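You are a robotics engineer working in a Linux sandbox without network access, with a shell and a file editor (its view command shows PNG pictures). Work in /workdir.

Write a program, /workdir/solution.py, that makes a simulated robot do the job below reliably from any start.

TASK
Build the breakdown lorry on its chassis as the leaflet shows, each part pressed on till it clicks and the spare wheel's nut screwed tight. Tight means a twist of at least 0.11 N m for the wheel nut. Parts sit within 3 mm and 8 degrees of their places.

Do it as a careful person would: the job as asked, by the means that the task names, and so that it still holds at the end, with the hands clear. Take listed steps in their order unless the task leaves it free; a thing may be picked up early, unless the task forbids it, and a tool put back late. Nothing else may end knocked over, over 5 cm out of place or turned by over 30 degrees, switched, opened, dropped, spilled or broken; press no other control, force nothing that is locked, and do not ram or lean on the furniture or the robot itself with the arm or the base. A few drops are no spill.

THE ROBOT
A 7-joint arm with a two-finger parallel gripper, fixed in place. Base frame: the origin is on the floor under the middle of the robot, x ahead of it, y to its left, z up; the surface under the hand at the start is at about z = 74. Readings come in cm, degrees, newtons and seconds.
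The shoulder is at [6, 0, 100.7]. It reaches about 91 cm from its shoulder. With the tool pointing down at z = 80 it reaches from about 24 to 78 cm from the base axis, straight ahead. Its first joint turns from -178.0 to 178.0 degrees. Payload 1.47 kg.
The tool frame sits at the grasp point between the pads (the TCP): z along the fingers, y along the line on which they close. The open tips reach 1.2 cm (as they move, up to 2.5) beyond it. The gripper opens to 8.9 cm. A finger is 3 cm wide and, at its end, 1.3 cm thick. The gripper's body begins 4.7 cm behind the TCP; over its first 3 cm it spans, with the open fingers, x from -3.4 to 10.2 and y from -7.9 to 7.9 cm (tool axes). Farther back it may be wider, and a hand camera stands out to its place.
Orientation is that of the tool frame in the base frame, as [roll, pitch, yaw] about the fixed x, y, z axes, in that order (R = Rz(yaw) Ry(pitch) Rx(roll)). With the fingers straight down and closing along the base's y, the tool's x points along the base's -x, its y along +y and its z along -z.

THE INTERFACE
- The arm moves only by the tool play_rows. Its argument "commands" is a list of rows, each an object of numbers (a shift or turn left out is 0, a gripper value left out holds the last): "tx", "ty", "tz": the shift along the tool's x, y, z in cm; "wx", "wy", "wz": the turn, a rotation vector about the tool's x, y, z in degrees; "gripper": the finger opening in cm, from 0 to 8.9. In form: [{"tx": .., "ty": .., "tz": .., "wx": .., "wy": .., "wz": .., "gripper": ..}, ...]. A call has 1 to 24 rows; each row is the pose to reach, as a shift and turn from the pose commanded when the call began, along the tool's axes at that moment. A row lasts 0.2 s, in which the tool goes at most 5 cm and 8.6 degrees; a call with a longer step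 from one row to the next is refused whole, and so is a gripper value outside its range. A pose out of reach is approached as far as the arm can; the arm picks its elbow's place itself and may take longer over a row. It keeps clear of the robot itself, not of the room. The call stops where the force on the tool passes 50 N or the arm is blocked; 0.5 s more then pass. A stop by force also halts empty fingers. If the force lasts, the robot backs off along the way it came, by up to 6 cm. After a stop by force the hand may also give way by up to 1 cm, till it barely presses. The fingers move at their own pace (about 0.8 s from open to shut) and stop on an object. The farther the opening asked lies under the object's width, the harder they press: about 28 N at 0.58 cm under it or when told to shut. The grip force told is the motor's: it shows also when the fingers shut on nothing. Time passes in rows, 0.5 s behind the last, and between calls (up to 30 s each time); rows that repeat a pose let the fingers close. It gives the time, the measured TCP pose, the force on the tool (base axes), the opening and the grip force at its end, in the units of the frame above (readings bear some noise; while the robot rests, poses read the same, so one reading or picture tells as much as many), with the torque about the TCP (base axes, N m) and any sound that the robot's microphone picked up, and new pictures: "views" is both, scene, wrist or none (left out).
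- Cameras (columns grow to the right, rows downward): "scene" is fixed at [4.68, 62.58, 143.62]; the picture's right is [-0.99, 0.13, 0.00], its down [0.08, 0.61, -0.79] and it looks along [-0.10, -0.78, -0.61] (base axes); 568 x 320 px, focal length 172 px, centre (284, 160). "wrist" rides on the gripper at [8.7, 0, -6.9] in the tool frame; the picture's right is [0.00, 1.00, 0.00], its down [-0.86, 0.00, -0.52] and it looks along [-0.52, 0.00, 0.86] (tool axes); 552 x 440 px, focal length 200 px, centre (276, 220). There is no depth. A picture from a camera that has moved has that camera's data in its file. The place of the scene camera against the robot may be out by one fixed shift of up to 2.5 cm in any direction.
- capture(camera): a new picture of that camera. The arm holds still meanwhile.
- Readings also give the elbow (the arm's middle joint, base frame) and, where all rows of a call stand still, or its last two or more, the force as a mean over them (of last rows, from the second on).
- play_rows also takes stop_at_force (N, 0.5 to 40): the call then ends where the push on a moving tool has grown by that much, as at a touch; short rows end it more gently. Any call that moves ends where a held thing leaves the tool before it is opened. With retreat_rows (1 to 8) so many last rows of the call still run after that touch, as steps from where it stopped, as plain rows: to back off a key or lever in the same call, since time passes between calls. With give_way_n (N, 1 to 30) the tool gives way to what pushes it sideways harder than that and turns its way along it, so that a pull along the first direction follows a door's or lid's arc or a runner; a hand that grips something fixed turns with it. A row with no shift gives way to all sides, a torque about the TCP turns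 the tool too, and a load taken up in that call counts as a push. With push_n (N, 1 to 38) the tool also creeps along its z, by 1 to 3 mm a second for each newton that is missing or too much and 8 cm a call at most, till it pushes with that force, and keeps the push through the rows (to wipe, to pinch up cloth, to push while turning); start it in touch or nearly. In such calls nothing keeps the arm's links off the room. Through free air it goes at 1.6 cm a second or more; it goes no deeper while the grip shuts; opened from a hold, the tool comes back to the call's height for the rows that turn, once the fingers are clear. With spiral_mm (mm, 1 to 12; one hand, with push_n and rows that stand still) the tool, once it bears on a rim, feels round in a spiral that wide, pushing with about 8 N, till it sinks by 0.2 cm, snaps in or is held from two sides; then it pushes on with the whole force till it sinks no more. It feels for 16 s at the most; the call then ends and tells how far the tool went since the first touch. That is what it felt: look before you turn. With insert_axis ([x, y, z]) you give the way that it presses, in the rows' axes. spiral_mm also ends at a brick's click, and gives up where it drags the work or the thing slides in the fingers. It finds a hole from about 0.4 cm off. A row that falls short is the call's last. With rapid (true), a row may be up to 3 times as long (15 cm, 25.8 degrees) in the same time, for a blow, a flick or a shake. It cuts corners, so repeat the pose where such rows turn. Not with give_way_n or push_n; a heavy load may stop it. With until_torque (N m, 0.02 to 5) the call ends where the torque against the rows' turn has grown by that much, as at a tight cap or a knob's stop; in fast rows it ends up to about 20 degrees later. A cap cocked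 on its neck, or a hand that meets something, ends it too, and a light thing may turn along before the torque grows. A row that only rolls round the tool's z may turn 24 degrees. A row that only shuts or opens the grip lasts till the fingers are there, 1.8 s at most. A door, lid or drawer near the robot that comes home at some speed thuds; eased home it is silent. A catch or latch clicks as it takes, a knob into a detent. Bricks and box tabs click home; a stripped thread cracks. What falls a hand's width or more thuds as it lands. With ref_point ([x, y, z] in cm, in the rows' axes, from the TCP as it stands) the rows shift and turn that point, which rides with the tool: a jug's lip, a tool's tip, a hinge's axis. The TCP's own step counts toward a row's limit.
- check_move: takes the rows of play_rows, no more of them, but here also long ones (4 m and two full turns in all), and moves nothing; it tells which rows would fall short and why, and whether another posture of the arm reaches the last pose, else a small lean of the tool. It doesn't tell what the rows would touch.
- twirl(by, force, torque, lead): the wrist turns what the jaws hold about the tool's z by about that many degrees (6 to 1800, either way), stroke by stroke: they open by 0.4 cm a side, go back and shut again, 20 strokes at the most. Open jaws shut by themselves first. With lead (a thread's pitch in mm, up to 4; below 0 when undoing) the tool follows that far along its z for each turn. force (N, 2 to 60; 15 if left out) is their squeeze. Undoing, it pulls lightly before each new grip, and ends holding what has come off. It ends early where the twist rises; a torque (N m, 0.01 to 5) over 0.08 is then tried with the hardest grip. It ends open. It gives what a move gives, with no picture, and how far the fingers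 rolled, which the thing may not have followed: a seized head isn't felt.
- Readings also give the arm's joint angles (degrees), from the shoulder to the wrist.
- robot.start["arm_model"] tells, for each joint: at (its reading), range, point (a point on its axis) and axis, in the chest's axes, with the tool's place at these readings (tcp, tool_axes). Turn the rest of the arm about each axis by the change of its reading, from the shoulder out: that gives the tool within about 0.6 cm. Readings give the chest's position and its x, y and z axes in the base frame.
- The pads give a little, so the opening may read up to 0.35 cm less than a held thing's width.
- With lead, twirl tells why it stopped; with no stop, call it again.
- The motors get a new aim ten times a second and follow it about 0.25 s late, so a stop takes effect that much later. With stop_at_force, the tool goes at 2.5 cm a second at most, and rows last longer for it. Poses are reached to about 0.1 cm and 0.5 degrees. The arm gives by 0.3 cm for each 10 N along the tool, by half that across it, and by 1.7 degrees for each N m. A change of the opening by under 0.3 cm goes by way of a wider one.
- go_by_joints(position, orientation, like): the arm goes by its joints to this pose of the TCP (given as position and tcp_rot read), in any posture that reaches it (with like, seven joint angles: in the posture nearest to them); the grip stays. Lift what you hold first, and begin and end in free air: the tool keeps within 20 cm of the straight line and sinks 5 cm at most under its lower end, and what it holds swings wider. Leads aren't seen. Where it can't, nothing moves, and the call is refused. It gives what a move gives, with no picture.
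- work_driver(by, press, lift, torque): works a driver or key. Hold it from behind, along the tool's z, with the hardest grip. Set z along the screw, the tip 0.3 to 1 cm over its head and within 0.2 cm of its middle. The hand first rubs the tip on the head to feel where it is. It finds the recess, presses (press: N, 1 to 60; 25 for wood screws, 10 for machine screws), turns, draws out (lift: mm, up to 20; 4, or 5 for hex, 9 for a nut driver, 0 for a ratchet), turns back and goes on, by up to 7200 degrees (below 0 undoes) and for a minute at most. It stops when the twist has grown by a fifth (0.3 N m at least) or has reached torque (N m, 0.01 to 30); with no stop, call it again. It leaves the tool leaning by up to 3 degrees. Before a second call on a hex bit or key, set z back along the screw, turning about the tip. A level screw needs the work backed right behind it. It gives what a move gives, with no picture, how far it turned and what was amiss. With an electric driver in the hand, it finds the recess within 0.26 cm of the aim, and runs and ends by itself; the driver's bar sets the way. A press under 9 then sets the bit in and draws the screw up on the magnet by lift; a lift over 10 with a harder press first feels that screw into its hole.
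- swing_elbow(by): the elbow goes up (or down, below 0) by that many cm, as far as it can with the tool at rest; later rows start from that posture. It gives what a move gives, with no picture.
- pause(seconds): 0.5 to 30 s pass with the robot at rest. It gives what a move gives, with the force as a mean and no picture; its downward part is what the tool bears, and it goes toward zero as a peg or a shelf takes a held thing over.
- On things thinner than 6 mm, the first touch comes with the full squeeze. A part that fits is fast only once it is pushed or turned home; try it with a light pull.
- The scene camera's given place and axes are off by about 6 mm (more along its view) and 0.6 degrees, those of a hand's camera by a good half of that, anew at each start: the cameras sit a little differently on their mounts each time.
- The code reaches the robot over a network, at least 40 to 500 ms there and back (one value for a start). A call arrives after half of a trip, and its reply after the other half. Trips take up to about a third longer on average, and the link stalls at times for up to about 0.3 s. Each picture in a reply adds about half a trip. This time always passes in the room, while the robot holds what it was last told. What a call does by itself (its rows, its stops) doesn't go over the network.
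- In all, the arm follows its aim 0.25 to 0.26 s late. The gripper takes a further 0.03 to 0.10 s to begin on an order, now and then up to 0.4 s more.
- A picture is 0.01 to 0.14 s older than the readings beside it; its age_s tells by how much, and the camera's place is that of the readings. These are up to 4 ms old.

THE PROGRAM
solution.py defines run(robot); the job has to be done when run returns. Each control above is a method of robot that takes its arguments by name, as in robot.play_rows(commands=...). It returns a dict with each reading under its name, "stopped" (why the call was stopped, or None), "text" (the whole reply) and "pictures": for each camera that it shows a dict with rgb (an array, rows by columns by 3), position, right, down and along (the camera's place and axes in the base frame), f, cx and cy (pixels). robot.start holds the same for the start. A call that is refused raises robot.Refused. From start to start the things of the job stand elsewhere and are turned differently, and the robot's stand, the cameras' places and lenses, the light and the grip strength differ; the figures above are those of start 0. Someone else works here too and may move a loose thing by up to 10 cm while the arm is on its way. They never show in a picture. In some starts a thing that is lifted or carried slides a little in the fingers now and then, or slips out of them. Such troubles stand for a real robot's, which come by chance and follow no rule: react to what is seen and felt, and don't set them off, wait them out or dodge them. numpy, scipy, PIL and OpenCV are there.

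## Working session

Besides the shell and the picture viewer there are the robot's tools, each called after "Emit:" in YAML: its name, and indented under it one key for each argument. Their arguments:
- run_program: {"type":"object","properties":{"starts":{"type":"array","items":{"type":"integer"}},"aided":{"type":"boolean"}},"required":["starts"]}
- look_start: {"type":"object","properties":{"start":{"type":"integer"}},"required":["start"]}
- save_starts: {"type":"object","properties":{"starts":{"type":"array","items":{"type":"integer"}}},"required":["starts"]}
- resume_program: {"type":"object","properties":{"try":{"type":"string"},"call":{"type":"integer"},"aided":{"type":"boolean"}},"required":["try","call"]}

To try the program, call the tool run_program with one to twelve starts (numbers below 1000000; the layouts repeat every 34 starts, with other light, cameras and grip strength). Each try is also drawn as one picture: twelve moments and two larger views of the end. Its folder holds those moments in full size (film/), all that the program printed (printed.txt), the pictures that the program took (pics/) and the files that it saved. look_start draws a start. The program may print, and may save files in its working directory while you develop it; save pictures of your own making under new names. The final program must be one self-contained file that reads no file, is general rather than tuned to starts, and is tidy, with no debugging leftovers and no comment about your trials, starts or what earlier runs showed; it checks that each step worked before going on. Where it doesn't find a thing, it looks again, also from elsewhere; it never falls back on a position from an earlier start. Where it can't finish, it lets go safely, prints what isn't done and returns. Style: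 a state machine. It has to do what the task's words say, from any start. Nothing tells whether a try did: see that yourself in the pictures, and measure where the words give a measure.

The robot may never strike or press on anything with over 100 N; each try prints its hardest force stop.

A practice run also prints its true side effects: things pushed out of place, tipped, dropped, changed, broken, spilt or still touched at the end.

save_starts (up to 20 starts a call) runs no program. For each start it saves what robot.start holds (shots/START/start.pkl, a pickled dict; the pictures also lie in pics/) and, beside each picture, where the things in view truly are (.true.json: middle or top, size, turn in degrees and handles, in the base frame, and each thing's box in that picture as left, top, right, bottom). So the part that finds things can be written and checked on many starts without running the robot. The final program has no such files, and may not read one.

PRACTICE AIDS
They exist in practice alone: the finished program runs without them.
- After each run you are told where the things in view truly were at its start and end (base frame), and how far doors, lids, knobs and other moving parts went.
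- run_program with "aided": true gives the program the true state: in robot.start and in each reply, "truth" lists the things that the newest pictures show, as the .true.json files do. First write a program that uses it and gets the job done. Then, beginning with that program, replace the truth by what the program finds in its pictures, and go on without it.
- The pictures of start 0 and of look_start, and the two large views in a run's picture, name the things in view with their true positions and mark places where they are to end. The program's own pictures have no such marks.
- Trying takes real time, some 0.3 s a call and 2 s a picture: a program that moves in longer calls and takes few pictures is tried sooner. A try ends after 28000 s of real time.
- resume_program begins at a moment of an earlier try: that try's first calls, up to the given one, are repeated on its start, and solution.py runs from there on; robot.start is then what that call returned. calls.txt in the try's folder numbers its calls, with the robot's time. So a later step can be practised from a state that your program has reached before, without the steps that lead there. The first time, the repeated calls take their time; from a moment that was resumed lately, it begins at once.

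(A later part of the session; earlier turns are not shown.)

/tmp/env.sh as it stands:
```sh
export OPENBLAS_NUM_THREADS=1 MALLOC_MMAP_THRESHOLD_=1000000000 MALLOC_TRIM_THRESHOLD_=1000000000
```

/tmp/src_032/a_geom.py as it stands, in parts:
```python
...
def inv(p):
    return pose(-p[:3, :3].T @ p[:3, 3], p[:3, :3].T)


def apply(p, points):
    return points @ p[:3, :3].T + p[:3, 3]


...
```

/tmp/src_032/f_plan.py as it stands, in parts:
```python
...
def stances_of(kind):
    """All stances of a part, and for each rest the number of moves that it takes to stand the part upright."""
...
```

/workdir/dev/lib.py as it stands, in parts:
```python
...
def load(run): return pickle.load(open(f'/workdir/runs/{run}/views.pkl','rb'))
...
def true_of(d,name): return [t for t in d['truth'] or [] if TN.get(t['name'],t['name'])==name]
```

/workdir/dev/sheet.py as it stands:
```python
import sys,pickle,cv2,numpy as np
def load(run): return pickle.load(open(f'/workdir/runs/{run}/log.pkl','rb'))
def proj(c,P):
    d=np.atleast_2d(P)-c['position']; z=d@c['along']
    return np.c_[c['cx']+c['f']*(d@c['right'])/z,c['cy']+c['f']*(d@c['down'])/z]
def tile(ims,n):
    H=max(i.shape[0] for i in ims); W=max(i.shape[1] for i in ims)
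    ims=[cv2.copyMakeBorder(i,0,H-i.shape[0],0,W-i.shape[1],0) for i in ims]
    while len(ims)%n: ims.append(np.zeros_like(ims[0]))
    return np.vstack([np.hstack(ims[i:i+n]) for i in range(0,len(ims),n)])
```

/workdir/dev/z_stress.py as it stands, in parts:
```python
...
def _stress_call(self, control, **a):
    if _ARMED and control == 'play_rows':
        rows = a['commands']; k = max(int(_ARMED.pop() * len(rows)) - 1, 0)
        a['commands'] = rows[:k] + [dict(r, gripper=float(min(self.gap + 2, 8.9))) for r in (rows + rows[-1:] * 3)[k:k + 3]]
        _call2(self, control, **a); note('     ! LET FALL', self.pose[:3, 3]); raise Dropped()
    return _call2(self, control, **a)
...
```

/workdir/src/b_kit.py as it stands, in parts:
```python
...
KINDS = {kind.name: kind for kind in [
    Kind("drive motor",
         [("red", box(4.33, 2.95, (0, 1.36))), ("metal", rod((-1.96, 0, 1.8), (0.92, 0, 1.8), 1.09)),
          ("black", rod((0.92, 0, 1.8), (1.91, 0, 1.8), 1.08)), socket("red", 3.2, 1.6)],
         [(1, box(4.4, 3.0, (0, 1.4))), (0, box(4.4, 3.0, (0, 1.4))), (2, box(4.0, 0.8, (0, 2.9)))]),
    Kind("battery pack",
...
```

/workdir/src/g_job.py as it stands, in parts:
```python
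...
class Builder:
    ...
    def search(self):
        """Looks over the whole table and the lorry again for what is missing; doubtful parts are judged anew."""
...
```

Emit:
run_program:
  starts: [300,301,302,303,304,305,306,307,308,309,310,311]
  aided: true

```text
start 300: the program ran to its end; ended at 1322 s after 283 calls; force stops 0; side effects: none; picture: runs/034_start300/film.png
truly, at the start (base frame, cm): spare wheel middle [40.9, -27.3, 75.0], turned -93.0 degrees; drive motor middle [48.8, 10.0, 75.8], turned -147.0 degrees; lorry bonnet middle [66.3, 25.5, 76.3], turned -90.0 degrees; front bumper middle [46.9, 26.0, 75.2], turned 175.0 degrees; dashboard middle [40.0, -0.6, 75.9], turned -45.0 degrees; lorry seat middle [52.4, 1.7, 76.0], turned -107.0 degrees; lorry seat middle [38.8, 17.7, 76.0], turned 108.0 degrees; lorry cab middle [45.5, -13.8, 77.7], turned -33.0 degrees; battery pack middle [49.0, 15.9, 75.7], turned 98.0 degrees; exhaust stack middle [48.0, -34.5, 78.3], turned -89.0 degrees; exhaust stack middle [48.0, -40.5, 78.3], turned -90.0 degrees; crane post middle [72.2, -53.7, 76.3], turned 74.0 degrees; crane jib middle [37.0, -51.0, 77.9], turned -24.0 degrees; cab parts tray middle [57.0, 19.0, 74.6], turned -90.0 degrees
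truly, at the end (base frame, cm): spare wheel middle [40.9, -27.3, 75.0], turned -93.0 degrees; drive motor middle [62.0, -2.0, 82.1], turned -90.0 degrees; lorry bonnet middle [66.3, 25.5, 76.3], turned -90.0 degrees; front bumper middle [46.9, 26.0, 75.2], turned 175.0 degrees; dashboard middle [62.0, -7.3, 82.5], turned -90.0 degrees; lorry seat middle [60.5, -10.1, 82.6], turned -90.0 degrees; lorry seat middle [53.9, 1.4, 75.2], turned -6.0 degrees; lorry cab middle [45.5, -13.8, 77.7], turned -33.0 degrees; battery pack middle [62.0, -13.3, 81.9], turned 90.0 degrees; exhaust stack middle [48.0, -34.5, 78.3], turned -89.0 degrees; exhaust stack middle [48.0, -40.5, 78.3], turned -90.0 degrees; crane post middle [72.2, -53.7, 76.3], turned 74.0 degrees; crane jib middle [37.0, -51.0, 77.9], turned -24.0 degrees; wheel nut middle [38.4, -33.7, 74.7], turned -19.0 degrees; crane parts tray middle [57.0, -43.0, 74.6], turned -90.0 degrees
The dashboard has left the fingers.
The seat has left the fingers.
Giving up: the seat could not be mounted.
Not done: seat, cab, bumper, bonnet, spare wheel, wheel nut, light bar, exhaust stack, exhaust stack, crane post, crane jib.
mounted 4 pics 161 real 2578s waiting 1492s

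start 301: the program ran to its end; ended at 1816 s after 481 calls; force stops 0; side effects: none; picture: runs/034_start301/film.png
truly, at the start (base frame, cm): spare wheel middle [61.7, -21.9, 75.4], turned -83.0 degrees; drive motor middle [65.0, 41.8, 75.8], turned -87.0 degrees; lorry bonnet middle [41.6, 36.8, 75.9], turned 95.0 degrees; front bumper middle [54.1, 34.4, 75.2], turned -79.0 degrees; dashboard middle [44.6, 17.3, 75.9], turned 21.0 degrees; lorry seat middle [53.8, 14.4, 76.0], turned -25.0 degrees; lorry seat middle [56.5, 39.7, 76.4], turned 120.0 degrees; lorry cab middle [53.1, 2.6, 77.7], turned 5.0 degrees; battery pack middle [44.1, 6.3, 75.3], turned 65.0 degrees; exhaust stack middle [52.7, -20.0, 78.3], turned -85.0 degrees; exhaust stack middle [53.2, -26.0, 78.3], turned -86.0 degrees; crane post middle [42.8, -15.5, 76.3], turned -45.0 degrees; crane jib middle [71.7, -37.3, 78.3], turned 17.0 degrees; light bar middle [78.8, -11.7, 74.9], turned -85.0 degrees; wheel nut middle [56.9, -7.2, 74.7], turned 22.0 degrees; cab parts tray middle [62.0, 34.0, 74.6], turned -90.0 degrees
truly, at the end (base frame, cm): spare wheel middle [66.9, -4.1, 81.6], turned -88.0 degrees; lorry bonnet middle [67.0, 13.0, 82.5], turned -90.0 degrees; front bumper middle [67.0, 17.7, 81.4], turned -90.0 degrees; dashboard middle [67.0, 7.7, 82.5], turned -90.0 degrees; lorry seat middle [65.5, 4.9, 82.6], turned -90.0 degrees; lorry seat middle [68.4, 4.9, 82.6], turned -90.0 degrees; lorry cab middle [67.0, 6.3, 84.3], turned -90.0 degrees; battery pack middle [67.0, 1.7, 81.9], turned 90.0 degrees; exhaust stack middle [52.7, -20.0, 78.3], turned -85.0 degrees; exhaust stack middle [53.2, -26.0, 78.3], turned -86.0 degrees; crane post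 middle [42.8, -15.5, 76.3], turned -45.0 degrees; crane jib middle [71.7, -37.3, 78.3], turned 17.0 degrees; light bar middle [87.1, 5.3, 74.8], turned 0.0 degrees; wheel nut middle [67.0, -4.1, 83.4], turned 88.0 degrees; lorry chassis middle [67.0, 3.0, 78.9], turned -90.0 degrees; cab parts tray middle [62.0, 34.0, 74.6], turned -90.0 degrees
The battery pack has left the fingers.
The drive motor has left the fingers.
The cab has left the fingers.
The cab has slid between the pads.
The bumper has left the fingers.
The light bar has left the fingers.
hopeful], least + 0.05)
                 ~~~~~~~~~~~~^^^^^^^^^^^^^^^^^^^^^^^^^^^^^^^^^^^^^^^^^^^^^^^^^^^^^^^^^^
  File "solution.py", line 1268, in leaning
    at = snap_to(views, shape, at, twists, others, reach)
  File "solution.py", line 845, in snap_to
    return nudged(at, twists[merit.argmax()])
                             ^^^^^^^^^^^^
AttributeError: 'int' object has no attribute 'argmax'

mounted 10 pics 215 real 3164s waiting 2202s

start 302: the program ran to its end; ended at 1468 s after 436 calls; force stops 0; side effects: none; picture: runs/034_start302/film.png
truly, at the start (base frame, cm): spare wheel middle [36.8, -35.2, 75.0], turned -139.0 degrees; drive motor middle [38.5, 24.1, 75.4], turned -179.0 degrees; lorry bonnet middle [38.3, 33.0, 75.9], turned 15.0 degrees; front bumper middle [44.7, 9.6, 74.8], turned 52.0 degrees; dashboard middle [53.9, 36.5, 76.3], turned 2.0 degrees; lorry seat middle [48.8, 34.8, 76.4], turned -97.0 degrees; lorry seat middle [47.7, 47.1, 76.0], turned -18.0 degrees; lorry cab middle [63.6, 22.8, 78.1], turned -88.0 degrees; battery pack middle [48.8, 26.2, 75.7], turned -75.0 degrees; exhaust stack middle [48.0, -24.5, 78.3], turned -89.0 degrees; exhaust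 stack middle [48.0, -30.5, 78.3], turned -90.0 degrees; crane post middle [48.0, -13.9, 76.3], turned 177.0 degrees; crane jib middle [48.3, -50.8, 77.9], turned -54.0 degrees; light bar middle [49.5, 1.1, 74.9], turned -34.0 degrees; crane parts tray middle [57.0, -33.0, 74.6], turned -90.0 degrees
truly, at the end (base frame, cm): spare wheel middle [61.9, -9.1, 81.6], turned -148.0 degrees; lorry bonnet middle [61.9, 8.0, 82.5], turned -90.0 degrees; front bumper middle [61.9, 12.7, 81.4], turned -90.0 degrees; lorry cab middle [62.0, 1.3, 84.3], turned -90.0 degrees; battery pack middle [62.0, -3.3, 81.9], turned -90.0 degrees; exhaust stack middle [65.0, -3.0, 84.5], turned -91.0 degrees; exhaust stack middle [59.0, -3.0, 84.5], turned -91.0 degrees; crane post middle [62.0, -15.3, 82.9], turned -90.0 degrees; crane jib middle [62.0, -16.7, 88.5], turned -90.0 degrees; light bar middle [61.9, 2.1, 88.4], turned 90.0 degrees; wheel nut middle [62.0, -9.1, 83.4], turned 29.0 degrees; lorry chassis middle [62.0, -2.0, 78.9], turned -90.0 degrees; lorry leaflet middle [93.3, -1.2, 87.3], turned -92.0 degrees; crane parts tray middle [57.0, -33.0, 74.6], turned -90.0 degrees; cab parts tray middle [57.0, 29.0, 74.6], turned -90.0 degrees
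The drive motor has left the fingers.
The bumper has left the fingers.
The lorry is built.
mounted 15 pics 156 real 2696s waiting 1930s

start 303: the program ran to its end; ended at 1148 s after 355 calls; force stops 0; side effects: none; picture: runs/034_start303/film.png
truly, at the start (base frame, cm): spare wheel middle [35.5, -21.0, 75.0], turned -124.0 degrees; drive motor middle [55.0, 46.8, 75.8], turned -87.0 degrees; lorry bonnet middle [61.3, 45.5, 76.3], turned -90.0 degrees; front bumper middle [42.3, 44.2, 75.2], turned 2.0 degrees; dashboard middle [33.3, 36.4, 75.9], turned 151.0 degrees; lorry seat middle [43.4, 32.7, 76.4], turned 22.0 degrees; lorry seat middle [36.3, 23.5, 76.0], turned -14.0 degrees; lorry cab middle [42.8, 16.3, 77.7], turned -105.0 degrees; battery pack middle [34.0, 16.7, 75.3], turned -158.0 degrees; exhaust stack middle [43.0, -14.5, 78.3], turned -89.0 degrees; exhaust stack middle [43.0, -20.5, 78.3], turned -90.0 degrees; crane post middle [38.9, -4.5, 76.3], turned 44.0 degrees; crane jib middle [55.7, -40.3, 77.9], turned 70.0 degrees; light bar middle [37.6, 3.9, 74.9], turned -34.0 degrees; wheel nut middle [40.8, -39.4, 74.7], turned -72.0 degrees; lorry chassis middle [57.0, 8.0, 78.9], turned -90.0 degrees
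truly, at the end (base frame, cm): spare wheel middle [43.9, -20.1, 76.5], turned 124.0 degrees; lorry bonnet middle [56.9, 18.0, 82.5], turned -90.0 degrees; front bumper middle [56.9, 22.7, 81.4], turned -90.0 degrees; dashboard middle [57.0, 12.7, 82.5], turned -90.0 degrees; lorry seat middle [58.4, 9.9, 82.6], turned -90.0 degrees; lorry seat middle [55.5, 9.9, 82.6], turned -90.0 degrees; lorry cab middle [57.0, 11.3, 84.3], turned -90.0 degrees; battery pack middle [57.0, 6.7, 81.9], turned -90.0 degrees; exhaust stack middle [42.6, -17.4, 77.3], turned -95.0 degrees; exhaust stack middle [43.0, -25.8, 75.2], turned 90.0 degrees; crane post middle [38.9, -4.5, 76.3], turned 44.0 degrees; crane jib middle [55.7, -40.3, 77.9], turned 70.0 degrees; light bar middle [37.6, 3.9, 74.9], turned -34.0 degrees; wheel nut middle [40.8, -39.4, 74.7], turned -72.0 degrees; lorry chassis middle [57.0, 8.0, 78.9], turned -90.0 degrees; cab parts tray middle [52.0, 39.0, 74.6], turned -90.0 degrees
The dashboard has slid between the pads.
The seat has left the fingers.
The cab has left the fingers.
The cab has slid between the pads.
The bumper has left the fingers.
The spare wheel has left the fingers.
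hopeful], least + 0.05)
                 ~~~~~~~~~~~~^^^^^^^^^^^^^^^^^^^^^^^^^^^^^^^^^^^^^^^^^^^^^^^^^^^^^^^^^^
  File "solution.py", line 1268, in leaning
    at = snap_to(views, shape, at, twists, others, reach)
  File "solution.py", line 845, in snap_to
    return nudged(at, twists[merit.argmax()])
                             ^^^^^^^^^^^^
AttributeError: 'int' object has no attribute 'argmax'

mounted 8 pics 141 real 2312s waiting 1421s

start 304: the program ran to its end; ended at 304 s after 76 calls; force stops 0; side effects: none; picture: runs/034_start304/film.png
truly, at the start (base frame, cm): spare wheel middle [56.8, -17.0, 75.4], turned -87.0 degrees; drive motor middle [60.0, 46.8, 75.8], turned -87.0 degrees; lorry bonnet middle [66.3, 45.5, 76.3], turned -90.0 degrees; front bumper middle [38.8, 29.3, 74.8], turned -177.0 degrees; dashboard middle [48.6, 47.2, 76.3], turned -169.0 degrees; lorry seat middle [45.9, 36.9, 76.4], turned -98.0 degrees; lorry seat middle [49.2, 56.6, 76.0], turned -144.0 degrees; lorry cab middle [63.6, 32.8, 78.1], turned -88.0 degrees; battery pack middle [49.1, 14.3, 75.3], turned 144.0 degrees; exhaust stack middle [48.0, -14.5, 78.3], turned -89.0 degrees; exhaust stack middle [48.0, -20.5, 78.3], turned -90.0 degrees; crane post middle [43.9, 6.4, 76.3], turned 64.0 degrees; crane jib middle [65.3, -28.9, 78.3], turned -88.0 degrees; light bar middle [39.7, -25.1, 74.9], turned 15.0 degrees; wheel nut middle [72.7, -36.2, 74.7], turned 52.0 degrees; lorry chassis middle [62.0, 8.0, 78.9], turned -90.0 degrees
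truly, at the end (base frame, cm): spare wheel middle [56.8, -17.0, 75.4], turned -87.0 degrees; drive motor middle [62.7, 32.5, 82.6], turned -86.0 degrees; lorry bonnet middle [66.3, 45.5, 76.3], turned -90.0 degrees; front bumper middle [38.8, 29.3, 74.8], turned -177.0 degrees; dashboard middle [48.6, 47.2, 76.3], turned -169.0 degrees; lorry seat middle [45.9, 36.9, 76.4], turned -98.0 degrees; lorry seat middle [49.2, 56.6, 76.0], turned -144.0 degrees; lorry cab middle [63.6, 32.8, 78.1], turned -88.0 degrees; battery pack middle [62.0, 6.7, 81.9], turned 90.0 degrees; exhaust stack middle [48.0, -14.5, 78.3], turned -89.0 degrees; exhaust stack middle [48.0, -20.5, 78.3], turned -90.0 degrees; crane post middle [43.9, 6.4, 76.3], turned 64.0 degrees; crane jib middle [65.3, -28.9, 78.3], turned -88.0 degrees; light bar middle [39.7, -25.1, 74.9], turned 15.0 degrees; wheel nut middle [72.7, -36.2, 74.7], turned 52.0 degrees; lorry chassis middle [62.0, 8.0, 78.9], turned -90.0 degrees
The drive motor has left the fingers.
hopeful], least + 0.05)
                 ~~~~~~~~~~~~^^^^^^^^^^^^^^^^^^^^^^^^^^^^^^^^^^^^^^^^^^^^^^^^^^^^^^^^^^
  File "solution.py", line 1268, in leaning
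    at = snap_to(views, shape, at, twists, others, reach)
  File "solution.py", line 845, in snap_to
    return nudged(at, twists[merit.argmax()])
                             ^^^^^^^^^^^^
AttributeError: 'int' object has no attribute 'argmax'

mounted 1 pics 42 real 765s waiting 340s

start 305: the program ran to its end; ended at 2360 s after 633 calls; force stops 0; side effects: none; picture: runs/034_start305/film.png
truly, at the start (base frame, cm): spare wheel middle [31.5, -12.5, 75.0], turned -143.0 degrees; drive motor middle [28.0, 16.3, 75.4], turned 63.0 degrees; lorry bonnet middle [61.3, 40.5, 76.3], turned -90.0 degrees; front bumper middle [46.6, 5.0, 74.8], turned -177.0 degrees; dashboard middle [33.2, 41.5, 75.9], turned 53.0 degrees; lorry seat middle [41.2, 13.7, 76.0], turned -113.0 degrees; lorry seat middle [41.7, 42.0, 76.4], turned 110.0 degrees; lorry cab middle [58.6, 27.8, 78.1], turned -88.0 degrees; battery pack middle [39.1, -5.4, 75.3], turned -24.0 degrees; exhaust stack middle [43.0, -19.5, 78.3], turned -89.0 degrees; exhaust stack middle [43.0, -25.5, 78.3], turned -90.0 degrees; crane post middle [35.6, -36.6, 76.3], turned -122.0 degrees; crane jib middle [60.3, -37.2, 78.3], turned 179.0 degrees; light bar middle [61.8, -41.6, 74.9], turned 97.0 degrees; wheel nut middle [40.4, -43.0, 74.7], turned -95.0 degrees; lorry chassis middle [57.0, 3.0, 78.9], turned -90.0 degrees
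truly, at the end (base frame, cm): spare wheel middle [56.9, -4.2, 81.6], turned -61.0 degrees; lorry bonnet middle [56.9, 13.0, 82.5], turned -90.0 degrees; front bumper middle [57.0, 17.7, 81.4], turned -90.0 degrees; lorry cab middle [56.9, 6.3, 84.3], turned -90.0 degrees; battery pack middle [56.9, 1.7, 81.9], turned 90.0 degrees; exhaust stack middle [53.9, 2.0, 84.5], turned -90.0 degrees; exhaust stack middle [59.9, 2.0, 84.5], turned -88.0 degrees; crane post middle [56.9, -10.3, 82.9], turned -90.0 degrees; crane jib middle [56.9, -11.7, 88.5], turned -90.0 degrees; light bar middle [56.9, 7.1, 88.4], turned 90.0 degrees; wheel nut middle [56.9, -4.1, 83.4], turned -74.0 degrees; lorry chassis middle [56.9, 3.0, 78.9], turned -90.0 degrees; lorry leaflet middle [88.5, 3.1, 87.3], turned -91.0 degrees; crane parts tray middle [52.0, -28.0, 74.6], turned -90.0 degrees; cab parts tray middle [52.0, 34.0, 74.6], turned -90.0 degrees
The battery pack has left the fingers.
The battery pack has left the fingers.
The battery pack has slid between the pads.
The seat has left the fingers.
The spare wheel has left the fingers.
The light bar has left the fingers.
The lorry is built.
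mounted 15 pics 248 real 3849s waiting 2445s

start 306: the program ran to its end; ended at 3662 s after 793 calls; force stops 0; side effects: none; picture: runs/034_start306/film.png
truly, at the start (base frame, cm): spare wheel middle [47.9, -8.3, 75.0], turned 97.0 degrees; drive motor middle [60.0, 31.8, 75.8], turned -87.0 degrees; lorry bonnet middle [49.4, 16.1, 76.3], turned -110.0 degrees; front bumper middle [40.8, 28.4, 74.8], turned -170.0 degrees; dashboard middle [51.1, 6.6, 75.9], turned -113.0 degrees; lorry seat middle [52.8, 44.5, 76.0], turned -98.0 degrees; lorry seat middle [38.6, -5.5, 76.0], turned 1.0 degrees; lorry cab middle [63.6, 17.8, 78.1], turned -88.0 degrees; battery pack middle [40.5, 8.5, 75.3], turned 19.0 degrees; exhaust stack middle [48.0, -29.5, 78.3], turned -89.0 degrees; exhaust stack middle [48.0, -35.5, 78.3], turned -90.0 degrees; crane post middle [64.4, -56.3, 76.3], turned 176.0 degrees; crane jib middle [37.1, -35.9, 77.9], turned 113.0 degrees; light bar middle [38.2, -43.8, 74.9], turned -157.0 degrees; wheel nut middle [37.7, -10.6, 74.7], turned 63.0 degrees; lorry chassis middle [62.0, -7.0, 78.9], turned -90.0 degrees
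truly, at the end (base frame, cm): spare wheel middle [62.0, -14.1, 81.6], turned 119.0 degrees; lorry bonnet middle [62.0, 3.0, 82.5], turned -90.0 degrees; front bumper middle [61.9, 7.7, 81.4], turned -90.0 degrees; lorry cab middle [62.0, -3.7, 84.3], turned -90.0 degrees; battery pack middle [62.0, -8.3, 81.9], turned -90.0 degrees; exhaust stack middle [48.0, -29.5, 78.3], turned -89.0 degrees; exhaust stack middle [48.0, -35.5, 78.3], turned -90.0 degrees; crane post middle [64.4, -56.3, 76.3], turned 176.0 degrees; crane jib middle [37.1, -35.9, 77.9], turned 113.0 degrees; light bar middle [38.2, -43.8, 74.9], turned -157.0 degrees; wheel nut middle [62.0, -14.1, 83.3], turned 35.0 degrees; lorry chassis middle [62.0, -7.0, 78.9], turned -90.0 degrees; lorry leaflet middle [92.8, -3.4, 87.3], turned -90.0 degrees; crane parts tray middle [57.0, -38.0, 74.6], turned -90.0 degrees; cab parts tray middle [57.0, 24.0, 74.6], turned -90.0 degrees
The battery pack has left the fingers.
The seat has left the fingers.
Held up in approach: stopped in row 8: the force on the tool changed by as much as was asked; the commanded pose now lies on the row's line, as far along as the tool got.
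Held up in approach: stopped in row 8: the force on the tool changed by as much as was asked; the commanded pose now lies on the row's line, as far along as the tool got.
The seat has left the fingers.
The spare wheel has left the fingers.
The wheel nut has left the fingers.
The wheel nut has left the fingers.
The wheel nut has left the fingers.
The wheel nut has left the fingers.
The wheel nut has left the fingers.
The wheel nut has left the fingers.
Giving up: the wheel nut could not be mounted.
Not done: wheel nut, light bar, exhaust stack, exhaust stack, crane post, crane jib.
mounted 9 pics 377 real 4965s waiting 3825s

start 307: the program ran to its end; ended at 2062 s after 558 calls; force stops 0; side effects: none; picture: runs/034_start307/film.png
truly, at the start (base frame, cm): spare wheel middle [39.0, -2.4, 75.0], turned 17.0 degrees; drive motor middle [41.2, 20.8, 75.4], turned 62.0 degrees; lorry bonnet middle [38.3, 33.1, 75.9], turned 141.0 degrees; front bumper middle [48.5, 35.5, 75.2], turned 21.0 degrees; dashboard middle [53.9, 41.5, 76.3], turned 2.0 degrees; lorry seat middle [46.6, 14.9, 76.0], turned -137.0 degrees; lorry seat middle [39.9, 9.0, 76.0], turned 49.0 degrees; lorry cab middle [63.6, 27.8, 78.1], turned -88.0 degrees; battery pack middle [50.0, 4.2, 75.3], turned 175.0 degrees; exhaust stack middle [48.0, -19.5, 78.3], turned -89.0 degrees; exhaust stack middle [48.0, -25.5, 78.3], turned -90.0 degrees; crane post middle [36.8, -38.8, 76.3], turned -36.0 degrees; crane jib middle [46.8, -34.7, 78.3], turned -80.0 degrees; light bar middle [66.0, -21.2, 75.3], turned 0.0 degrees; wheel nut middle [34.7, -32.9, 74.7], turned -75.0 degrees; lorry chassis middle [62.0, 3.0, 78.9], turned -90.0 degrees
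truly, at the end (base frame, cm): spare wheel middle [61.9, -4.1, 81.6], turned 9.0 degrees; lorry bonnet middle [62.0, 13.0, 82.5], turned -90.0 degrees; front bumper middle [62.0, 17.7, 81.4], turned -90.0 degrees; lorry cab middle [62.0, 6.3, 84.3], turned -90.0 degrees; battery pack middle [62.0, 1.7, 81.9], turned 90.0 degrees; exhaust stack middle [65.0, 2.0, 84.5], turned -88.0 degrees; exhaust stack middle [59.0, 2.0, 84.6], turned -91.0 degrees; crane post middle [36.8, -38.8, 76.3], turned -36.0 degrees; crane jib middle [46.8, -34.7, 78.3], turned -80.0 degrees; light bar middle [62.0, 7.1, 88.4], turned 90.0 degrees; wheel nut middle [62.0, -4.1, 83.4], turned -69.0 degrees; lorry chassis middle [62.0, 3.0, 78.9], turned -90.0 degrees; lorry leaflet middle [92.7, 3.3, 87.3], turned -91.0 degrees; crane parts tray middle [57.0, -28.0, 74.6], turned -90.0 degrees; cab parts tray middle [57.1, 34.2, 74.6], turned -91.0 degrees
The drive motor has left the fingers.
The dashboard has left the fingers.
Held up in grip: the arm fell short by 1.6 cm and 2 degrees.
The cab has left the fingers.
The exhaust stack has left the fingers.
hopeful], least + 0.05)
                 ~~~~~~~~~~~~^^^^^^^^^^^^^^^^^^^^^^^^^^^^^^^^^^^^^^^^^^^^^^^^^^^^^^^^^^
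  File "solution.py", line 1268, in leaning
    at = snap_to(views, shape, at, twists, others, reach)
  File "solution.py", line 845, in snap_to
    return nudged(at, twists[merit.argmax()])
                             ^^^^^^^^^^^^
AttributeError: 'int' object has no attribute 'argmax'

mounted 12 pics 223 real 3562s waiting 2377s

start 308: the program ran to its end; ended at 2308 s after 606 calls; force stops 0; side effects: none; picture: runs/034_start308/film.png
truly, at the start (base frame, cm): spare wheel middle [40.3, -15.1, 75.0], turned -116.0 degrees; drive motor middle [45.3, 29.0, 75.4], turned 82.0 degrees; lorry bonnet middle [71.3, 45.5, 76.3], turned -90.0 degrees; front bumper middle [45.4, 12.5, 74.8], turned 30.0 degrees; dashboard middle [52.2, 31.9, 76.3], turned 178.0 degrees; lorry seat middle [57.3, 30.3, 76.4], turned 137.0 degrees; lorry seat middle [44.8, 40.5, 76.0], turned -42.0 degrees; lorry cab middle [68.6, 32.8, 78.1], turned -88.0 degrees; battery pack middle [53.5, 21.9, 75.3], turned 37.0 degrees; exhaust stack middle [53.0, -14.5, 78.3], turned -89.0 degrees; exhaust stack middle [53.0, -20.5, 78.3], turned -90.0 degrees; crane post middle [51.9, -41.3, 76.3], turned 78.0 degrees; crane jib middle [51.5, 3.9, 77.9], turned -19.0 degrees; light bar middle [43.0, -6.9, 74.9], turned -63.0 degrees; wheel nut middle [44.7, -25.5, 74.7], turned 3.0 degrees
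truly, at the end (base frame, cm): spare wheel middle [66.9, 0.9, 81.6], turned -110.0 degrees; lorry bonnet middle [67.0, 18.0, 82.5], turned -90.0 degrees; front bumper middle [67.0, 22.7, 81.4], turned -90.0 degrees; lorry cab middle [67.0, 11.3, 84.3], turned -90.0 degrees; battery pack middle [67.0, 6.7, 81.9], turned 90.0 degrees; exhaust stack middle [70.0, 7.0, 84.5], turned -90.0 degrees; crane post middle [51.9, -41.3, 76.3], turned 78.0 degrees; crane jib middle [47.8, 15.7, 77.9], turned 60.0 degrees; light bar middle [67.0, 12.1, 88.4], turned -90.0 degrees; wheel nut middle [67.0, 0.9, 83.4], turned 14.0 degrees; cab parts tray middle [62.0, 39.0, 74.6], turned -90.0 degrees
The drive motor has left the fingers.
The seat has left the fingers.
The exhaust stack has left the fingers.
Held up in look_round: go_by_joints was refused: it found no way there; nothing moved.
Giving up: the exhaust stack could not be mounted.
Not done: exhaust stack, crane post, crane jib.
mounted 12 pics 275 real 3720s waiting 2638s

start 309: the program ran to its end; ended at 4925 s after 846 calls; force stops 0; side effects: none; picture: runs/034_start309/film.png
truly, at the start (base frame, cm): spare wheel middle [46.1, -12.3, 75.0], turned -8.0 degrees; drive motor middle [51.7, 3.8, 75.4], turned 172.0 degrees; lorry bonnet middle [71.3, 30.5, 76.3], turned -90.0 degrees; front bumper middle [43.1, 6.7, 74.8], turned -42.0 degrees; dashboard middle [55.8, 25.4, 76.3], turned -98.0 degrees; lorry seat middle [36.4, 25.0, 76.0], turned -153.0 degrees; lorry seat middle [46.0, 24.4, 76.0], turned 163.0 degrees; lorry cab middle [54.6, 17.7, 78.1], turned 172.0 degrees; battery pack middle [52.3, 32.6, 75.7], turned -126.0 degrees; exhaust stack middle [53.0, -29.5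, 78.3], turned -89.0 degrees; exhaust stack middle [53.0, -35.5, 78.3], turned -90.0 degrees; crane post middle [55.1, -9.5, 76.3], turned -139.0 degrees; crane jib middle [70.4, -43.8, 78.3], turned -88.0 degrees; light bar middle [51.3, -53.8, 74.9], turned 86.0 degrees; wheel nut middle [36.7, -29.0, 74.7], turned 33.0 degrees; lorry chassis middle [67.0, -7.0, 78.9], turned -90.0 degrees
truly, at the end (base frame, cm): spare wheel middle [66.9, -14.1, 81.6], turned -11.0 degrees; lorry bonnet middle [67.0, 3.0, 82.5], turned -90.0 degrees; front bumper middle [66.9, 7.8, 81.4], turned -90.0 degrees; lorry cab middle [67.0, -3.7, 84.3], turned -90.0 degrees; battery pack middle [67.0, -8.3, 81.9], turned 90.0 degrees; exhaust stack middle [53.0, -29.5, 78.3], turned -89.0 degrees; exhaust stack middle [53.0, -35.5, 78.3], turned -90.0 degrees; crane post middle [53.9, -11.4, 76.3], turned -119.0 degrees; crane jib middle [70.4, -43.8, 78.3], turned -88.0 degrees; light bar middle [51.3, -53.8, 74.9], turned 86.0 degrees; wheel nut middle [67.0, -14.0, 83.3], turned 157.0 degrees; lorry chassis middle [67.0, -7.0, 78.9], turned -90.0 degrees; lorry leaflet middle [98.7, -6.8, 87.3], turned -88.0 degrees; crane parts tray middle [62.0, -38.0, 74.6], turned -90.0 degrees; cab parts tray middle [62.0, 24.0, 74.6], turned -90.0 degrees
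The battery pack has left the fingers.
The drive motor has left the fingers.
The seat has left the fingers.
The cab has left the fingers.
The wheel nut has left the fingers.
The wheel nut has left the fingers.
The wheel nut has left the fingers.
The wheel nut has left the fingers.
The wheel nut has left the fingers.
The wheel nut has left the fingers.
The wheel nut has left the fingers.
The wheel nut has left the fingers.
The wheel nut has left the fingers.
Giving up: the wheel nut could not be mounted.
Not done: wheel nut, light bar, exhaust stack, exhaust stack, crane post, crane jib.
mounted 9 pics 333 real 6609s waiting 5420s

start 310: the program ran to its end; ended at 2796 s after 774 calls; force stops 0; side effects: none; picture: runs/034_start310/film.png
truly, at the start (base frame, cm): spare wheel middle [40.1, 3.0, 75.0], turned 116.0 degrees; drive motor middle [39.8, 18.1, 75.4], turned 70.0 degrees; lorry bonnet middle [66.3, 40.5, 76.3], turned -90.0 degrees; front bumper middle [51.2, 41.4, 75.2], turned -176.0 degrees; dashboard middle [39.3, 40.3, 75.9], turned -61.0 degrees; lorry seat middle [40.1, 34.1, 76.0], turned 36.0 degrees; lorry seat middle [32.0, 23.9, 76.0], turned -157.0 degrees; lorry cab middle [63.6, 27.8, 78.1], turned -88.0 degrees; battery pack middle [47.0, 14.1, 75.3], turned -47.0 degrees; exhaust stack middle [48.0, -19.5, 78.3], turned -89.0 degrees; exhaust stack middle [48.0, -25.5, 78.3], turned -90.0 degrees; crane post middle [44.7, -11.8, 76.3], turned -162.0 degrees; crane jib middle [65.3, -33.9, 78.3], turned -88.0 degrees; light bar middle [40.2, -31.4, 74.9], turned 4.0 degrees; wheel nut middle [60.7, -45.8, 74.7], turned -171.0 degrees; crane parts tray middle [57.0, -28.0, 74.6], turned -90.0 degrees
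truly, at the end (base frame, cm): spare wheel middle [61.8, -4.2, 81.6], turned 98.0 degrees; lorry bonnet middle [62.0, 12.9, 82.5], turned -90.0 degrees; front bumper middle [62.0, 17.7, 81.4], turned -90.0 degrees; lorry cab middle [61.9, 6.2, 84.3], turned -91.0 degrees; exhaust stack middle [58.9, 1.9, 84.5], turned 180.0 degrees; crane post middle [61.8, -10.4, 82.9], turned -91.0 degrees; light bar middle [61.9, 7.0, 88.4], turned -90.0 degrees; wheel nut middle [61.8, -4.2, 83.4], turned 176.0 degrees; cab parts tray middle [57.0, 34.0, 74.6], turned -90.0 degrees
The battery pack has left the fingers.
The dashboard has left the fingers.
The seat has slid between the pads.
The bonnet has left the fingers.
The bonnet has left the fingers.
The spare wheel has slid between the pads.
The light bar has left the fingers.
The exhaust stack has left the fingers.
The crane jib has left the fingers.
Giving up: the crane jib could not be mounted.
Not done: crane jib.
mounted 14 pics 346 real 4343s waiting 2931s

start 311: the program ran to its end; ended at 281 s after 79 calls; force stops 0; side effects: none; picture: runs/034_start311/film.png
truly, at the start (base frame, cm): spare wheel middle [32.9, -26.3, 75.0], turned -21.0 degrees; drive motor middle [55.0, 41.8, 75.8], turned -87.0 degrees; lorry bonnet middle [61.3, 40.5, 76.3], turned -90.0 degrees; front bumper middle [33.0, 35.6, 74.8], turned 59.0 degrees; dashboard middle [42.9, 27.9, 76.3], turned 6.0 degrees; lorry seat middle [33.4, 8.8, 76.0], turned 3.0 degrees; lorry seat middle [39.2, 8.7, 76.0], turned 54.0 degrees; lorry cab middle [58.6, 27.8, 78.1], turned -88.0 degrees; battery pack middle [40.7, -5.0, 75.3], turned -89.0 degrees; exhaust stack middle [43.0, -19.5, 78.3], turned -89.0 degrees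; exhaust stack middle [43.0, -25.5, 78.3], turned -90.0 degrees; crane post middle [59.6, -44.6, 76.3], turned 111.0 degrees; crane jib middle [34.4, -9.0, 77.9], turned 105.0 degrees; light bar middle [36.4, -44.8, 74.9], turned 153.0 degrees; cab parts tray middle [52.0, 34.0, 74.6], turned -90.0 degrees; lorry chassis middle [57.0, 3.0, 78.9], turned -90.0 degrees
truly, at the end (base frame, cm): spare wheel middle [32.9, -26.3, 75.0], turned -21.0 degrees; drive motor middle [57.0, 13.0, 82.1], turned -90.0 degrees; lorry bonnet middle [61.3, 40.5, 76.3], turned -90.0 degrees; front bumper middle [33.0, 35.6, 74.8], turned 59.0 degrees; dashboard middle [56.8, 7.4, 82.2], turned 139.0 degrees; lorry seat middle [33.4, 8.8, 76.0], turned 3.0 degrees; lorry seat middle [39.2, 8.7, 76.0], turned 54.0 degrees; lorry cab middle [58.6, 27.8, 78.1], turned -88.0 degrees; battery pack middle [57.0, 1.7, 81.9], turned -91.0 degrees; exhaust stack middle [43.0, -19.5, 78.3], turned -89.0 degrees; exhaust stack middle [43.0, -25.5, 78.3], turned -90.0 degrees; crane post middle [59.6, -44.6, 76.3], turned 111.0 degrees; crane jib middle [34.4, -9.0, 77.9], turned 105.0 degrees; light bar middle [36.4, -44.8, 74.9], turned 153.0 degrees; lorry chassis middle [57.0, 3.0, 78.9], turned -90.0 degrees; crane parts tray middle [52.0, -28.0, 74.6], turned -90.0 degrees
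The dashboard has left the fingers.
hopeful], least + 0.05)
                 ~~~~~~~~~~~~^^^^^^^^^^^^^^^^^^^^^^^^^^^^^^^^^^^^^^^^^^^^^^^^^^^^^^^^^^
  File "solution.py", line 1268, in leaning
    at = snap_to(views, shape, at, twists, others, reach)
  File "solution.py", line 845, in snap_to
    return nudged(at, twists[merit.argmax()])
                             ^^^^^^^^^^^^
AttributeError: 'int' object has no attribute 'argmax'

mounted 2 pics 38 real 671s waiting 327s
```

```bash
cd /workdir; cat > dev/after.py <<'E'
# after.py run [n] [k]: the trace from the k-th last fall on
import sys,re
L=open(f'/workdir/runs/{sys.argv[1]}/trace.txt').read().split('\n'); n=int(sys.argv[2]) if len(sys.argv)>2 else 30; k=int(sys.argv[3]) if len(sys.argv)>3 else 1
I=[i for i,l in enumerate(L) if 'LET FALL' in l or 'LEFT' in l]; print('=====',sys.argv[1])
out=[re.sub(r'\s+',' ',l)[:165] for l in L[I[-k]:] if not re.search(r'choose>|dropped>|carry RAISED Dropped|^\s*File|^\s+[a-z~^]|grip>lift',l)]
print('\n'.join(out[:n]))
E
python dev/after.py 034_start300 24; python dev/after.py 034_start306 36; python dev/after.py 034_start308 14;  python dev/after.py 034_start310 16
```

```text
===== 034_start300
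 ! LET FALL [53.98 4.2 87.06]
[149 550s] look_round>choose -seat +seat[51.74 -0.18 75.99]up1.0s0.79 +seat[53.88 1.4 75.17]up0.0s0.74
[152 567s] locate>prepare views 2 score 0.75 up 1.00 est-true [0.03 0. 0. ] 1.1 tilt 0 lead 134
[152 567s] prepare>approach final True w 1.0 q 1.17 skew 0 lean 0 tip [ 0.6 -0.4 3.05]
[157 589s] approach>grip above 0.77
[161 599s] align>press chassis [-0.06 -0.02 0.23] est-true [-0.08 0.01 -0.02] -0.0 tilt 0 hand 0.59 n565 track 0.70
 ! 166 press None snap [2.9, -1.6, 1.0] [60.09, -10.7, 86.13] 
[166 610s] press>release off [0.02 0. 0.04] F [2.9, -1.6, 1.0]
[168 615s] release>choose est-true [-0.03 0. -0.04] 0.3 tilt 0 shown 0.76
[172 632s] locate>prepare views 2 score 0.79 up 0.00 mid-true [ 0.01 -0.04 -0.03] tilt 90 lead 174
[172 632s] prepare>choose 
[175 658s] locate>prepare views 2 score 0.80 up 0.00 mid-true [-0.01 -0.07 -0.03] tilt 90 lead 230
[175 658s] prepare>choose 
[179 688s] locate>prepare views 2 score 0.76 up 0.00 mid-true [ 0.02 -0.04 -0.03] tilt 90 lead 223
[179 688s] prepare>choose 
[182 709s] locate>prepare views 2 score 0.75 up 0.00 mid-true [ 0.02 -0.05 -0.02] tilt 90 lead 159
[182 709s] prepare>choose 
[197 772s] search>choose +seat[53.86 1.44 75.17]up-0.0s0.74
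[202 807s] locate>prepare views 2 score 0.76 up 0.00 mid-true [ 0.01 -0.04 -0.03] tilt 90 lead 206
[202 807s] prepare>choose 
[204 839s] locate>prepare views 2 score 0.75 up 0.00 mid-true [-0. -0.07 -0.03] tilt 90 lead 170
[204 839s] prepare>choose 
[207 862s] locate>prepare views 2 score 0.78 up 0.00 mid-true [ 0.01 -0.07 -0.03] tilt 90 lead 215
[207 862s] prepare>choose 
===== 034_start306
 ! LET FALL [ 53.39 -13.35 91.41]
[425 1362s] look_round>choose +wheel nut[ 47.6 -16.4 74.76]up1.0s0.70
[428 1373s] locate>prepare views 2 score 0.62 up 1.00 mid-true [-0.05 0.02 0.06] tilt 180 lead 101
[428 1373s] prepare>approach final True w 2.6 q 0.87 skew 0 lean 0 tip [0. 0. 0.55]
[435 1390s] approach>grip above 0.60
[439 1398s] align>press chassis [-0. 0.04 0.03] mid-true [-0.05 0.01 0.1 ] tilt 179 hand 0.67 n680 track 0.65
 ! 444 press stopped in row 18: the force on the tool changed None [-0.2, 0.2, 0.9] [61.96, -14.07, 85.74] 
[444 1409s] press>screw off [-0.02 0.04 0.15] F [-0.2, 0.2, 0.9]
[451 1713s] screw RAISED Dropped() [ 21.8 28.5 -43.6 96.5 21.5 62.7 175.5] [ 61.78 -14.12 91.38] spare 13.1
[460 1737s] look_round>choose +wheel nut[ 62.14 -14.15 83.18]up0.9s0.62
[463 1754s] locate>prepare views 2 score 0.73 up 1.00 mid-true [-0.04 0.04 -0.38] tilt 180 lead inf
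[463 1754s] prepare>approach final True w 2.6 q 0.73 skew 0 lean 1 tip [0. 0. 0.75]
[468 1768s] approach>grip above 0.69
[471 1773s] lift>carry HIDDEN 2
[473 1776s] align>press chassis [ 0.01 -0.02 -0.08] mid-true [ 0.08 -0.06 -0.48] tilt 180 hand 0.81 n668 track 0.63
[478 1787s] press>screw off [-0.04 0.01 -0.13] F [-0.2, -0.2, -0.2]
[485 2092s] screw RAISED Dropped() [ 21.8 29.4 -43.2 96.3 21.1 62.4 175.9] [ 61.93 -14.02 90.8 ] spare 13.0
[494 2115s] look_round>choose +wheel nut[ 62. -14.27 83.18]up0.9s0.64
[497 2130s] locate>prepare views 2 score 0.62 up 1.00 mid-true [ 0.09 0.02 -0.51] tilt 180 lead inf
[497 2130s] prepare>approach final True w 2.6 q 0.48 skew 0 lean 0 tip [0. 0. 0.75]
[504 2144s] approach>grip above 0.62
[507 2150s] lift>carry HIDDEN 2
[509 2152s] align>press chassis [-0.01 0.02 0.06] mid-true [-0.14 0.01 -0.49] tilt 179 hand 0.87 n684 track 0.66
 ! 514 press stopped in row 14: the force on the tool changed None [-1.2, -0.6, -0.3] [62.1, -14.16, 86.52] 
[514 2163s] press>screw off [ 0.12 -0.06 0.73] F [-1.2, -0.6, -0.3]
 ! 515 screw the grip shut on nothing None [0.0, 0.5, 0.3] [61.97, -14.16, 86.31] 
 ! 516 screw the jaws are shut, and hold nothing None [0.0, -0.7, 0.1] [61.97, -14.16, 86.31] 
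 ! 517 screw the jaws are shut, and hold nothing None [0.1, 0.4, 0.2] [61.97, -14.16, 86.31] 
 ! 518 screw the jaws are shut, and hold nothing None [-0.9, -0.6, 0.5] [61.97, -14.16, 86.31] 
 ! 519 screw the jaws are shut, and hold nothing None [-0.4, -1.1, 0.0] [61.97, -14.16, 86.31] 
[521 2196s] screw RAISED Dropped() [-9.7 22.6 -5.1 95.6 1.8 61.6 4.6] [ 61.93 -14.05 91.84] spare 12.5
[528 2215s] look_round>choose +wheel nut[ 64.02 -15.36 83.2 ]up1.0s0.58
[544 2261s] search>look_under 
[553 2303s] look_under>choose 
[558 2320s] look_round>choose +wheel nut[ 64.03 -15.31 83. ]up1.0s0.66
[563 2339s] locate>prepare views 2 score 0.52 up 1.00 mid-true [-0.22 0.02 -0.36] tilt 180 lead inf
===== 034_start308
 ! LET FALL [69.97 6.12 94.6 ]
[367 1324s] look_round>choose +exhaust stack[ 75.75 -29.26 74.77]up-0.0s0.47
[370 1351s] locate>prepare views 2 score 0.66 up 1.00 est-true [0.01 0.02 0. ] -0.4 tilt 0 lead 68
[370 1351s] prepare>approach final True w 1.4 q 1.12 skew 0 lean 0 tip [-0. -0.8 3.25]
[378 1373s] approach>grip above 0.55
[381 1381s] square_up>carry est-true [-0.03 0.01 -0.01] 0.0 tilt 0 hand 0.91 n741 foot 0.6 roll 0.6
[383 1388s] align>press chassis [-0.05 -0.01 0.03] est-true [-0.01 0.08 0.04] 0.1 tilt 1 hand 0.81 n741 track 0.64
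 ! 388 press None snap [-1.4, 0.4, 2.3] [69.98, 6.26, 86.34] 
[388 1399s] press>release off [0.07 0.08 0.01] F [-1.4, 0.4, 2.3]
[390 1404s] release>check_stack est-true [-0.09 -0.02 -0.01] 0.1 tilt 0 shown 0.61
[391 1410s] check_stack>choose est-true [-0.09 -0.02 -0.01] 0.1 tilt 0 foot 2.3
[393 1419s] locate>choose -exhaust stack
[398 1439s] look_round>choose +exhaust stack[73.68 6.47 77.91]up-1.0s0.48
[401 1456s] locate>choose -exhaust stack
===== 034_start310
 ! LET FALL [61.73 -9.98 90.56]
[658 2297s] look_round>choose +crane jib[ 50.53 -16.37 74.95]up-0.1s0.68
[663 2318s] locate>prepare views 2 score 0.74 up 0.06 mid-true [-0.08 -0.02 0.05] tilt 87 lead 641
[663 2318s] prepare>choose 
[666 2335s] locate>prepare views 2 score 0.73 up 0.06 mid-true [-0.06 -0.01 0.06] tilt 87 lead 661
[666 2335s] prepare>choose 
[681 2387s] search>choose +crane jib[ 50.83 -16.53 75.75]up0.1s0.68
[685 2418s] locate>prepare views 2 score 0.71 up 0.06 mid-true [-0.04 -0.02 0.15] tilt 87 lead 601
[685 2418s] prepare>choose 
[690 2439s] locate>prepare views 2 score 0.73 up 0.06 mid-true [-0.03 -0.03 0.07] tilt 87 lead 574
[690 2439s] prepare>choose 
[695 2461s] locate>prepare views 2 score 0.74 up 0.06 mid-true [-0.05 0.01 0.08] tilt 87 lead 649
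[695 2461s] prepare>choose 
[698 2476s] locate>prepare views 2 score 0.72 up 0.06 mid-true [-0.06 -0. 0.08] tilt 87 lead 603
[698 2476s] prepare>choose 
[713 2526s] search>choose +crane jib[ 50.53 -16.37 74.95]up-0.1s0.53
```

```bash
cd /workdir; . /tmp/env.sh; cat > dev/falls.py <<'E'
# falls.py batch: where each fallen part lay (chassis frame) and how long the recovery took
from lib import *
import re
for r in sorted(glob.glob(f'/workdir/runs/{sys.argv[1]}_start*')):
    if not os.path.exists(r+'/views.pkl'): continue
    L=pickle.load(open(r+'/views.pkl','rb')); S,_=pickle.load(open(r+'/snaps.pkl','rb')); out=[]
    for s in S:
        if s['state']!='dropped': continue
        name=s['part'][0]; n=len(s['mounted']); known=[apply(a,KINDS[k].shape.middle) for i,(k,a,_) in enumerate(s['loose']) if k==name and i!=s['index']]+[apply(s['chassis']@p,KINDS[k].shape.middle) for k,p in s['mounted'] if k==name]
        T=[t for d in L if d['call']>s['call']+1 for t in true_of(d,name) if all(np.linalg.norm(k-t['centre'])>1.2 for k in known) or name not in('seat','exhaust stack')]
        end=[q['call'] for q in S if len(q['mounted'])>n and q['call']>s['call']]
        out.append(f"  {s['call']} {name}: "+(f"{apply(inv(s['chassis']),np.array(T[0]['centre'])).round(1)} tilt {T[0]['tilt']}" if T else 'unseen')+(f" +{end[0]-s['call']}" if end else ' FAILED'))
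    print(r[-8:]); print('\n'.join(out[:8]))
E
cd dev; python falls.py 034 | paste -s -d'|' | sed 's/|start/\nstart/g; s/  */ /g'; cat > r3.py <<'E'
from lib import *
for k in KINDS.values():
    st,mv=stances_of(k); print(k.name,[(tuple(r[2,:3].round(2).tolist()),m) for r,m in zip(k.rests,mv)])
E
python r3.py
```

```text
start300| 69 dashboard: [-6.8 0.2 2. ] tilt 54 +64| 143 seat: [-11.8 -10.2 -4.6] tilt 0 +25
start301| 28 battery pack: [-1.7 -8.6 -5.3] tilt 90 +65| 105 drive motor: [-13.9 -0.4 1.4] tilt 0 +26| 208 cab: [ 5.6 -23.4 -3.6] tilt 90 +50| 271 bumper: [-31.3 -12.4 -5.4] tilt 0 +29| 381 light bar: [-2.3 20.2 -5.8] tilt 96 FAILED
start302| 48 drive motor: [-26.1 -25.8 -5.1] tilt 90 +45| 194 bumper: [-12.7 -11.2 -5.8] tilt 0 +27
start303| 115 seat: [ -1.1 -12.5 -5.3] tilt 90 +63| 191 cab: [-19.6 -19.2 -2.2] tilt 13 +28| 231 bumper: [-30.5 0.7 -5.3] tilt 180 +66| 332 spare wheel: [ 28.1 -12.9 -4. ] tilt 156 FAILED
start304| 51 drive motor: [-24.5 0.6 2. ] tilt 0 FAILED
start305| 27 battery pack: [ 1.4 -9.4 -4.6] tilt 35 +158| 96 battery pack: [ 4.3 -0.2 1.7] tilt 90 +89| 268 seat: [-23.7 -10.6 -5. ] tilt 90 +48| 416 spare wheel: [ 9.2 -2. 2.9] tilt 90 +48| 500 light bar: [-0.8 0.6 7.6] tilt 96 +42
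start306| 26 battery pack: [ -7.5 -26.9 -5.3] tilt 0 +30| 107 seat: [ 1.5 -9.3 -5.1] tilt 77 +28| 244 seat: [-45.2 -11.1 -5.4] tilt 90 +52| 376 spare wheel: [ 5.5 -3.3 1.2] tilt 5 +29| 419 wheel nut: [ 9.4 -14.4 -5.9] tilt 180 FAILED| 451 wheel nut: [7.2 0. 2.7] tilt 180 FAILED| 485 wheel nut: [ 7.2 -0.1 2.7] tilt 180 FAILED| 521 wheel nut: [8.3 2. 2.7] tilt 180 FAILED
start307| 64 drive motor: [-16.3 -17.4 -5.2] tilt 0 +28| 105 dashboard: [-19.8 -1.3 -3.1] tilt 90 +173| 336 cab: [ 3.1 15.7 -3.6] tilt 90 +66| 552 exhaust stack: [ 1. -3. 4.] tilt 0 FAILED
start308| 50 drive motor: [-19.8 -18.6 -4.1] tilt 28 +30| 117 seat: [-39.7 -11.2 -5. ] tilt 90 +24| 361 exhaust stack: [-3. 4.3 -4.8] tilt 93 +29
start309| 27 battery pack: [-12.4 -0.7 1.7] tilt 89 +47| 88 drive motor: [-10.2 -0.5 1.8] tilt 11 +27| 146 seat: [-22.6 -6.7 -5.1] tilt 90 +27| 245 cab: [ -1.8 -10.9 -2.7] tilt 90 +48| 369 wheel nut: [-14.8 -16.9 -5.3] tilt 90 FAILED| 439 wheel nut: [ 7.2 -0.1 2.7] tilt 180 FAILED| 507 wheel nut: [7.1 0.1 2.7] tilt 180 FAILED| 543 wheel nut: [7.2 0. 2.7] tilt 180 FAILED
start310| 43 battery pack: [ -3.4 -10.4 -5.3] tilt 180 +85| 165 dashboard: [-25. -8.5 -4.3] tilt 0 +30| 295 bonnet: [-31.7 4.6 -4.3] tilt 0 +105| 315 bonnet: [-23. 16. -4.7] tilt 180 +85| 461 light bar: [15. -2.2 -5.8] tilt 96 +67| 566 exhaust stack: [ 0.5 -10.8 -2.7] tilt 0 +45| 652 crane jib: [ 19.5 -10.8 -5. ] tilt 87 FAILED
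start311| 69 dashboard: [-4.4 -0.2 1.6] tilt 95 FAILED
drive motor [((0.0, 0.0, 1.0), 0), ((0.0, -0.88, -0.47), 1), ((-0.0, 0.88, -0.47), 1), ((0.0, -1.0, 0.0), 1), ((0.0, 1.0, 0.0), 1), ((-1.0, 0.0, 0.0), 1), ((1.0, 0.0, 0.0), 1)]
battery pack [((0.0, 0.0, 1.0), 0), ((-0.0, 0.0, -1.0), 2), ((1.0, 0.0, 0.02), 1), ((0.0, -1.0, 0.02), 1)]
dashboard [((0.0, 0.0, 1.0), 0), ((1.0, 0.0, 0.0), 1), ((-0.96, 0.0, 0.28), 1), ((-0.0, -0.31, -0.95), 2), ((0.0, 1.0, 0.0), 1), ((0.0, -1.0, 0.0), 3)]
seat [((0.0, 0.0, 1.0), 0), ((-1.0, 0.0, 0.0), 1), ((0.89, 0.0, -0.45), 1), ((0.0, -1.0, -0.0), 1), ((0.0, 1.0, -0.0), 1)]
cab [((0.0, 0.0, 1.0), 0), ((1.0, 0.0, 0.0), 1), ((-1.0, 0.0, 0.0), 1), ((-0.18, 0.0, -0.98), 2), ((0.0, 1.0, 0.0), 1), ((0.0, -1.0, 0.0), 1)]
bumper [((0.0, 0.0, 1.0), 0), ((-0.0, 0.0, -1.0), 2), ((-1.0, 0.0, 0.0), 2), ((1.0, 0.0, 0.0), 2), ((0.86, 0.0, 0.51), 9), ((0.0, -1.0, 0.0), 1), ((0.0, 1.0, 0.0), 1)]
bonnet [((0.0, 0.0, 1.0), 0), ((-0.0, 0.0, -1.0), 2), ((0.0, -1.0, 0.0), 1), ((0.0, 1.0, 0.0), 1), ((-1.0, 0.0, 0.0), 1), ((1.0, 0.0, 0.0), 1)]
spare wheel [((0.0, 0.0, 1.0), 0), ((-0.92, -0.38, -0.0), 1)]
wheel nut [((0.0, 0.0, 1.0), 0), ((0.99, -0.13, -0.0), 1)]
light bar [((0.0, 0.0, 1.0), 0), ((1.0, 0.0, 0.0), 1), ((-0.0, 0.0, -1.0), 2), ((0.0, 0.98, -0.18), 1)]
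exhaust stack [((0.0, 0.0, 1.0), 0), ((0.0, -1.0, -0.04), 1), ((-0.0, 0.0, -1.0), 2)]
crane post [((0.0, 0.0, 1.0), 0), ((0.0, 0.99, -0.15), 1), ((0.99, 0.0, -0.15), 1), ((-0.0, 0.0, -1.0), 2)]
crane jib [((0.0, 0.0, 1.0), 0), ((0.0, -0.99, -0.13), 9), ((0.0, 0.99, -0.13), 9), ((0.7, 0.0, -0.72), 3), ((-0.94, 0.0, 0.34), 1), ((-0.54, 0.0, -0.84), 2)]
```

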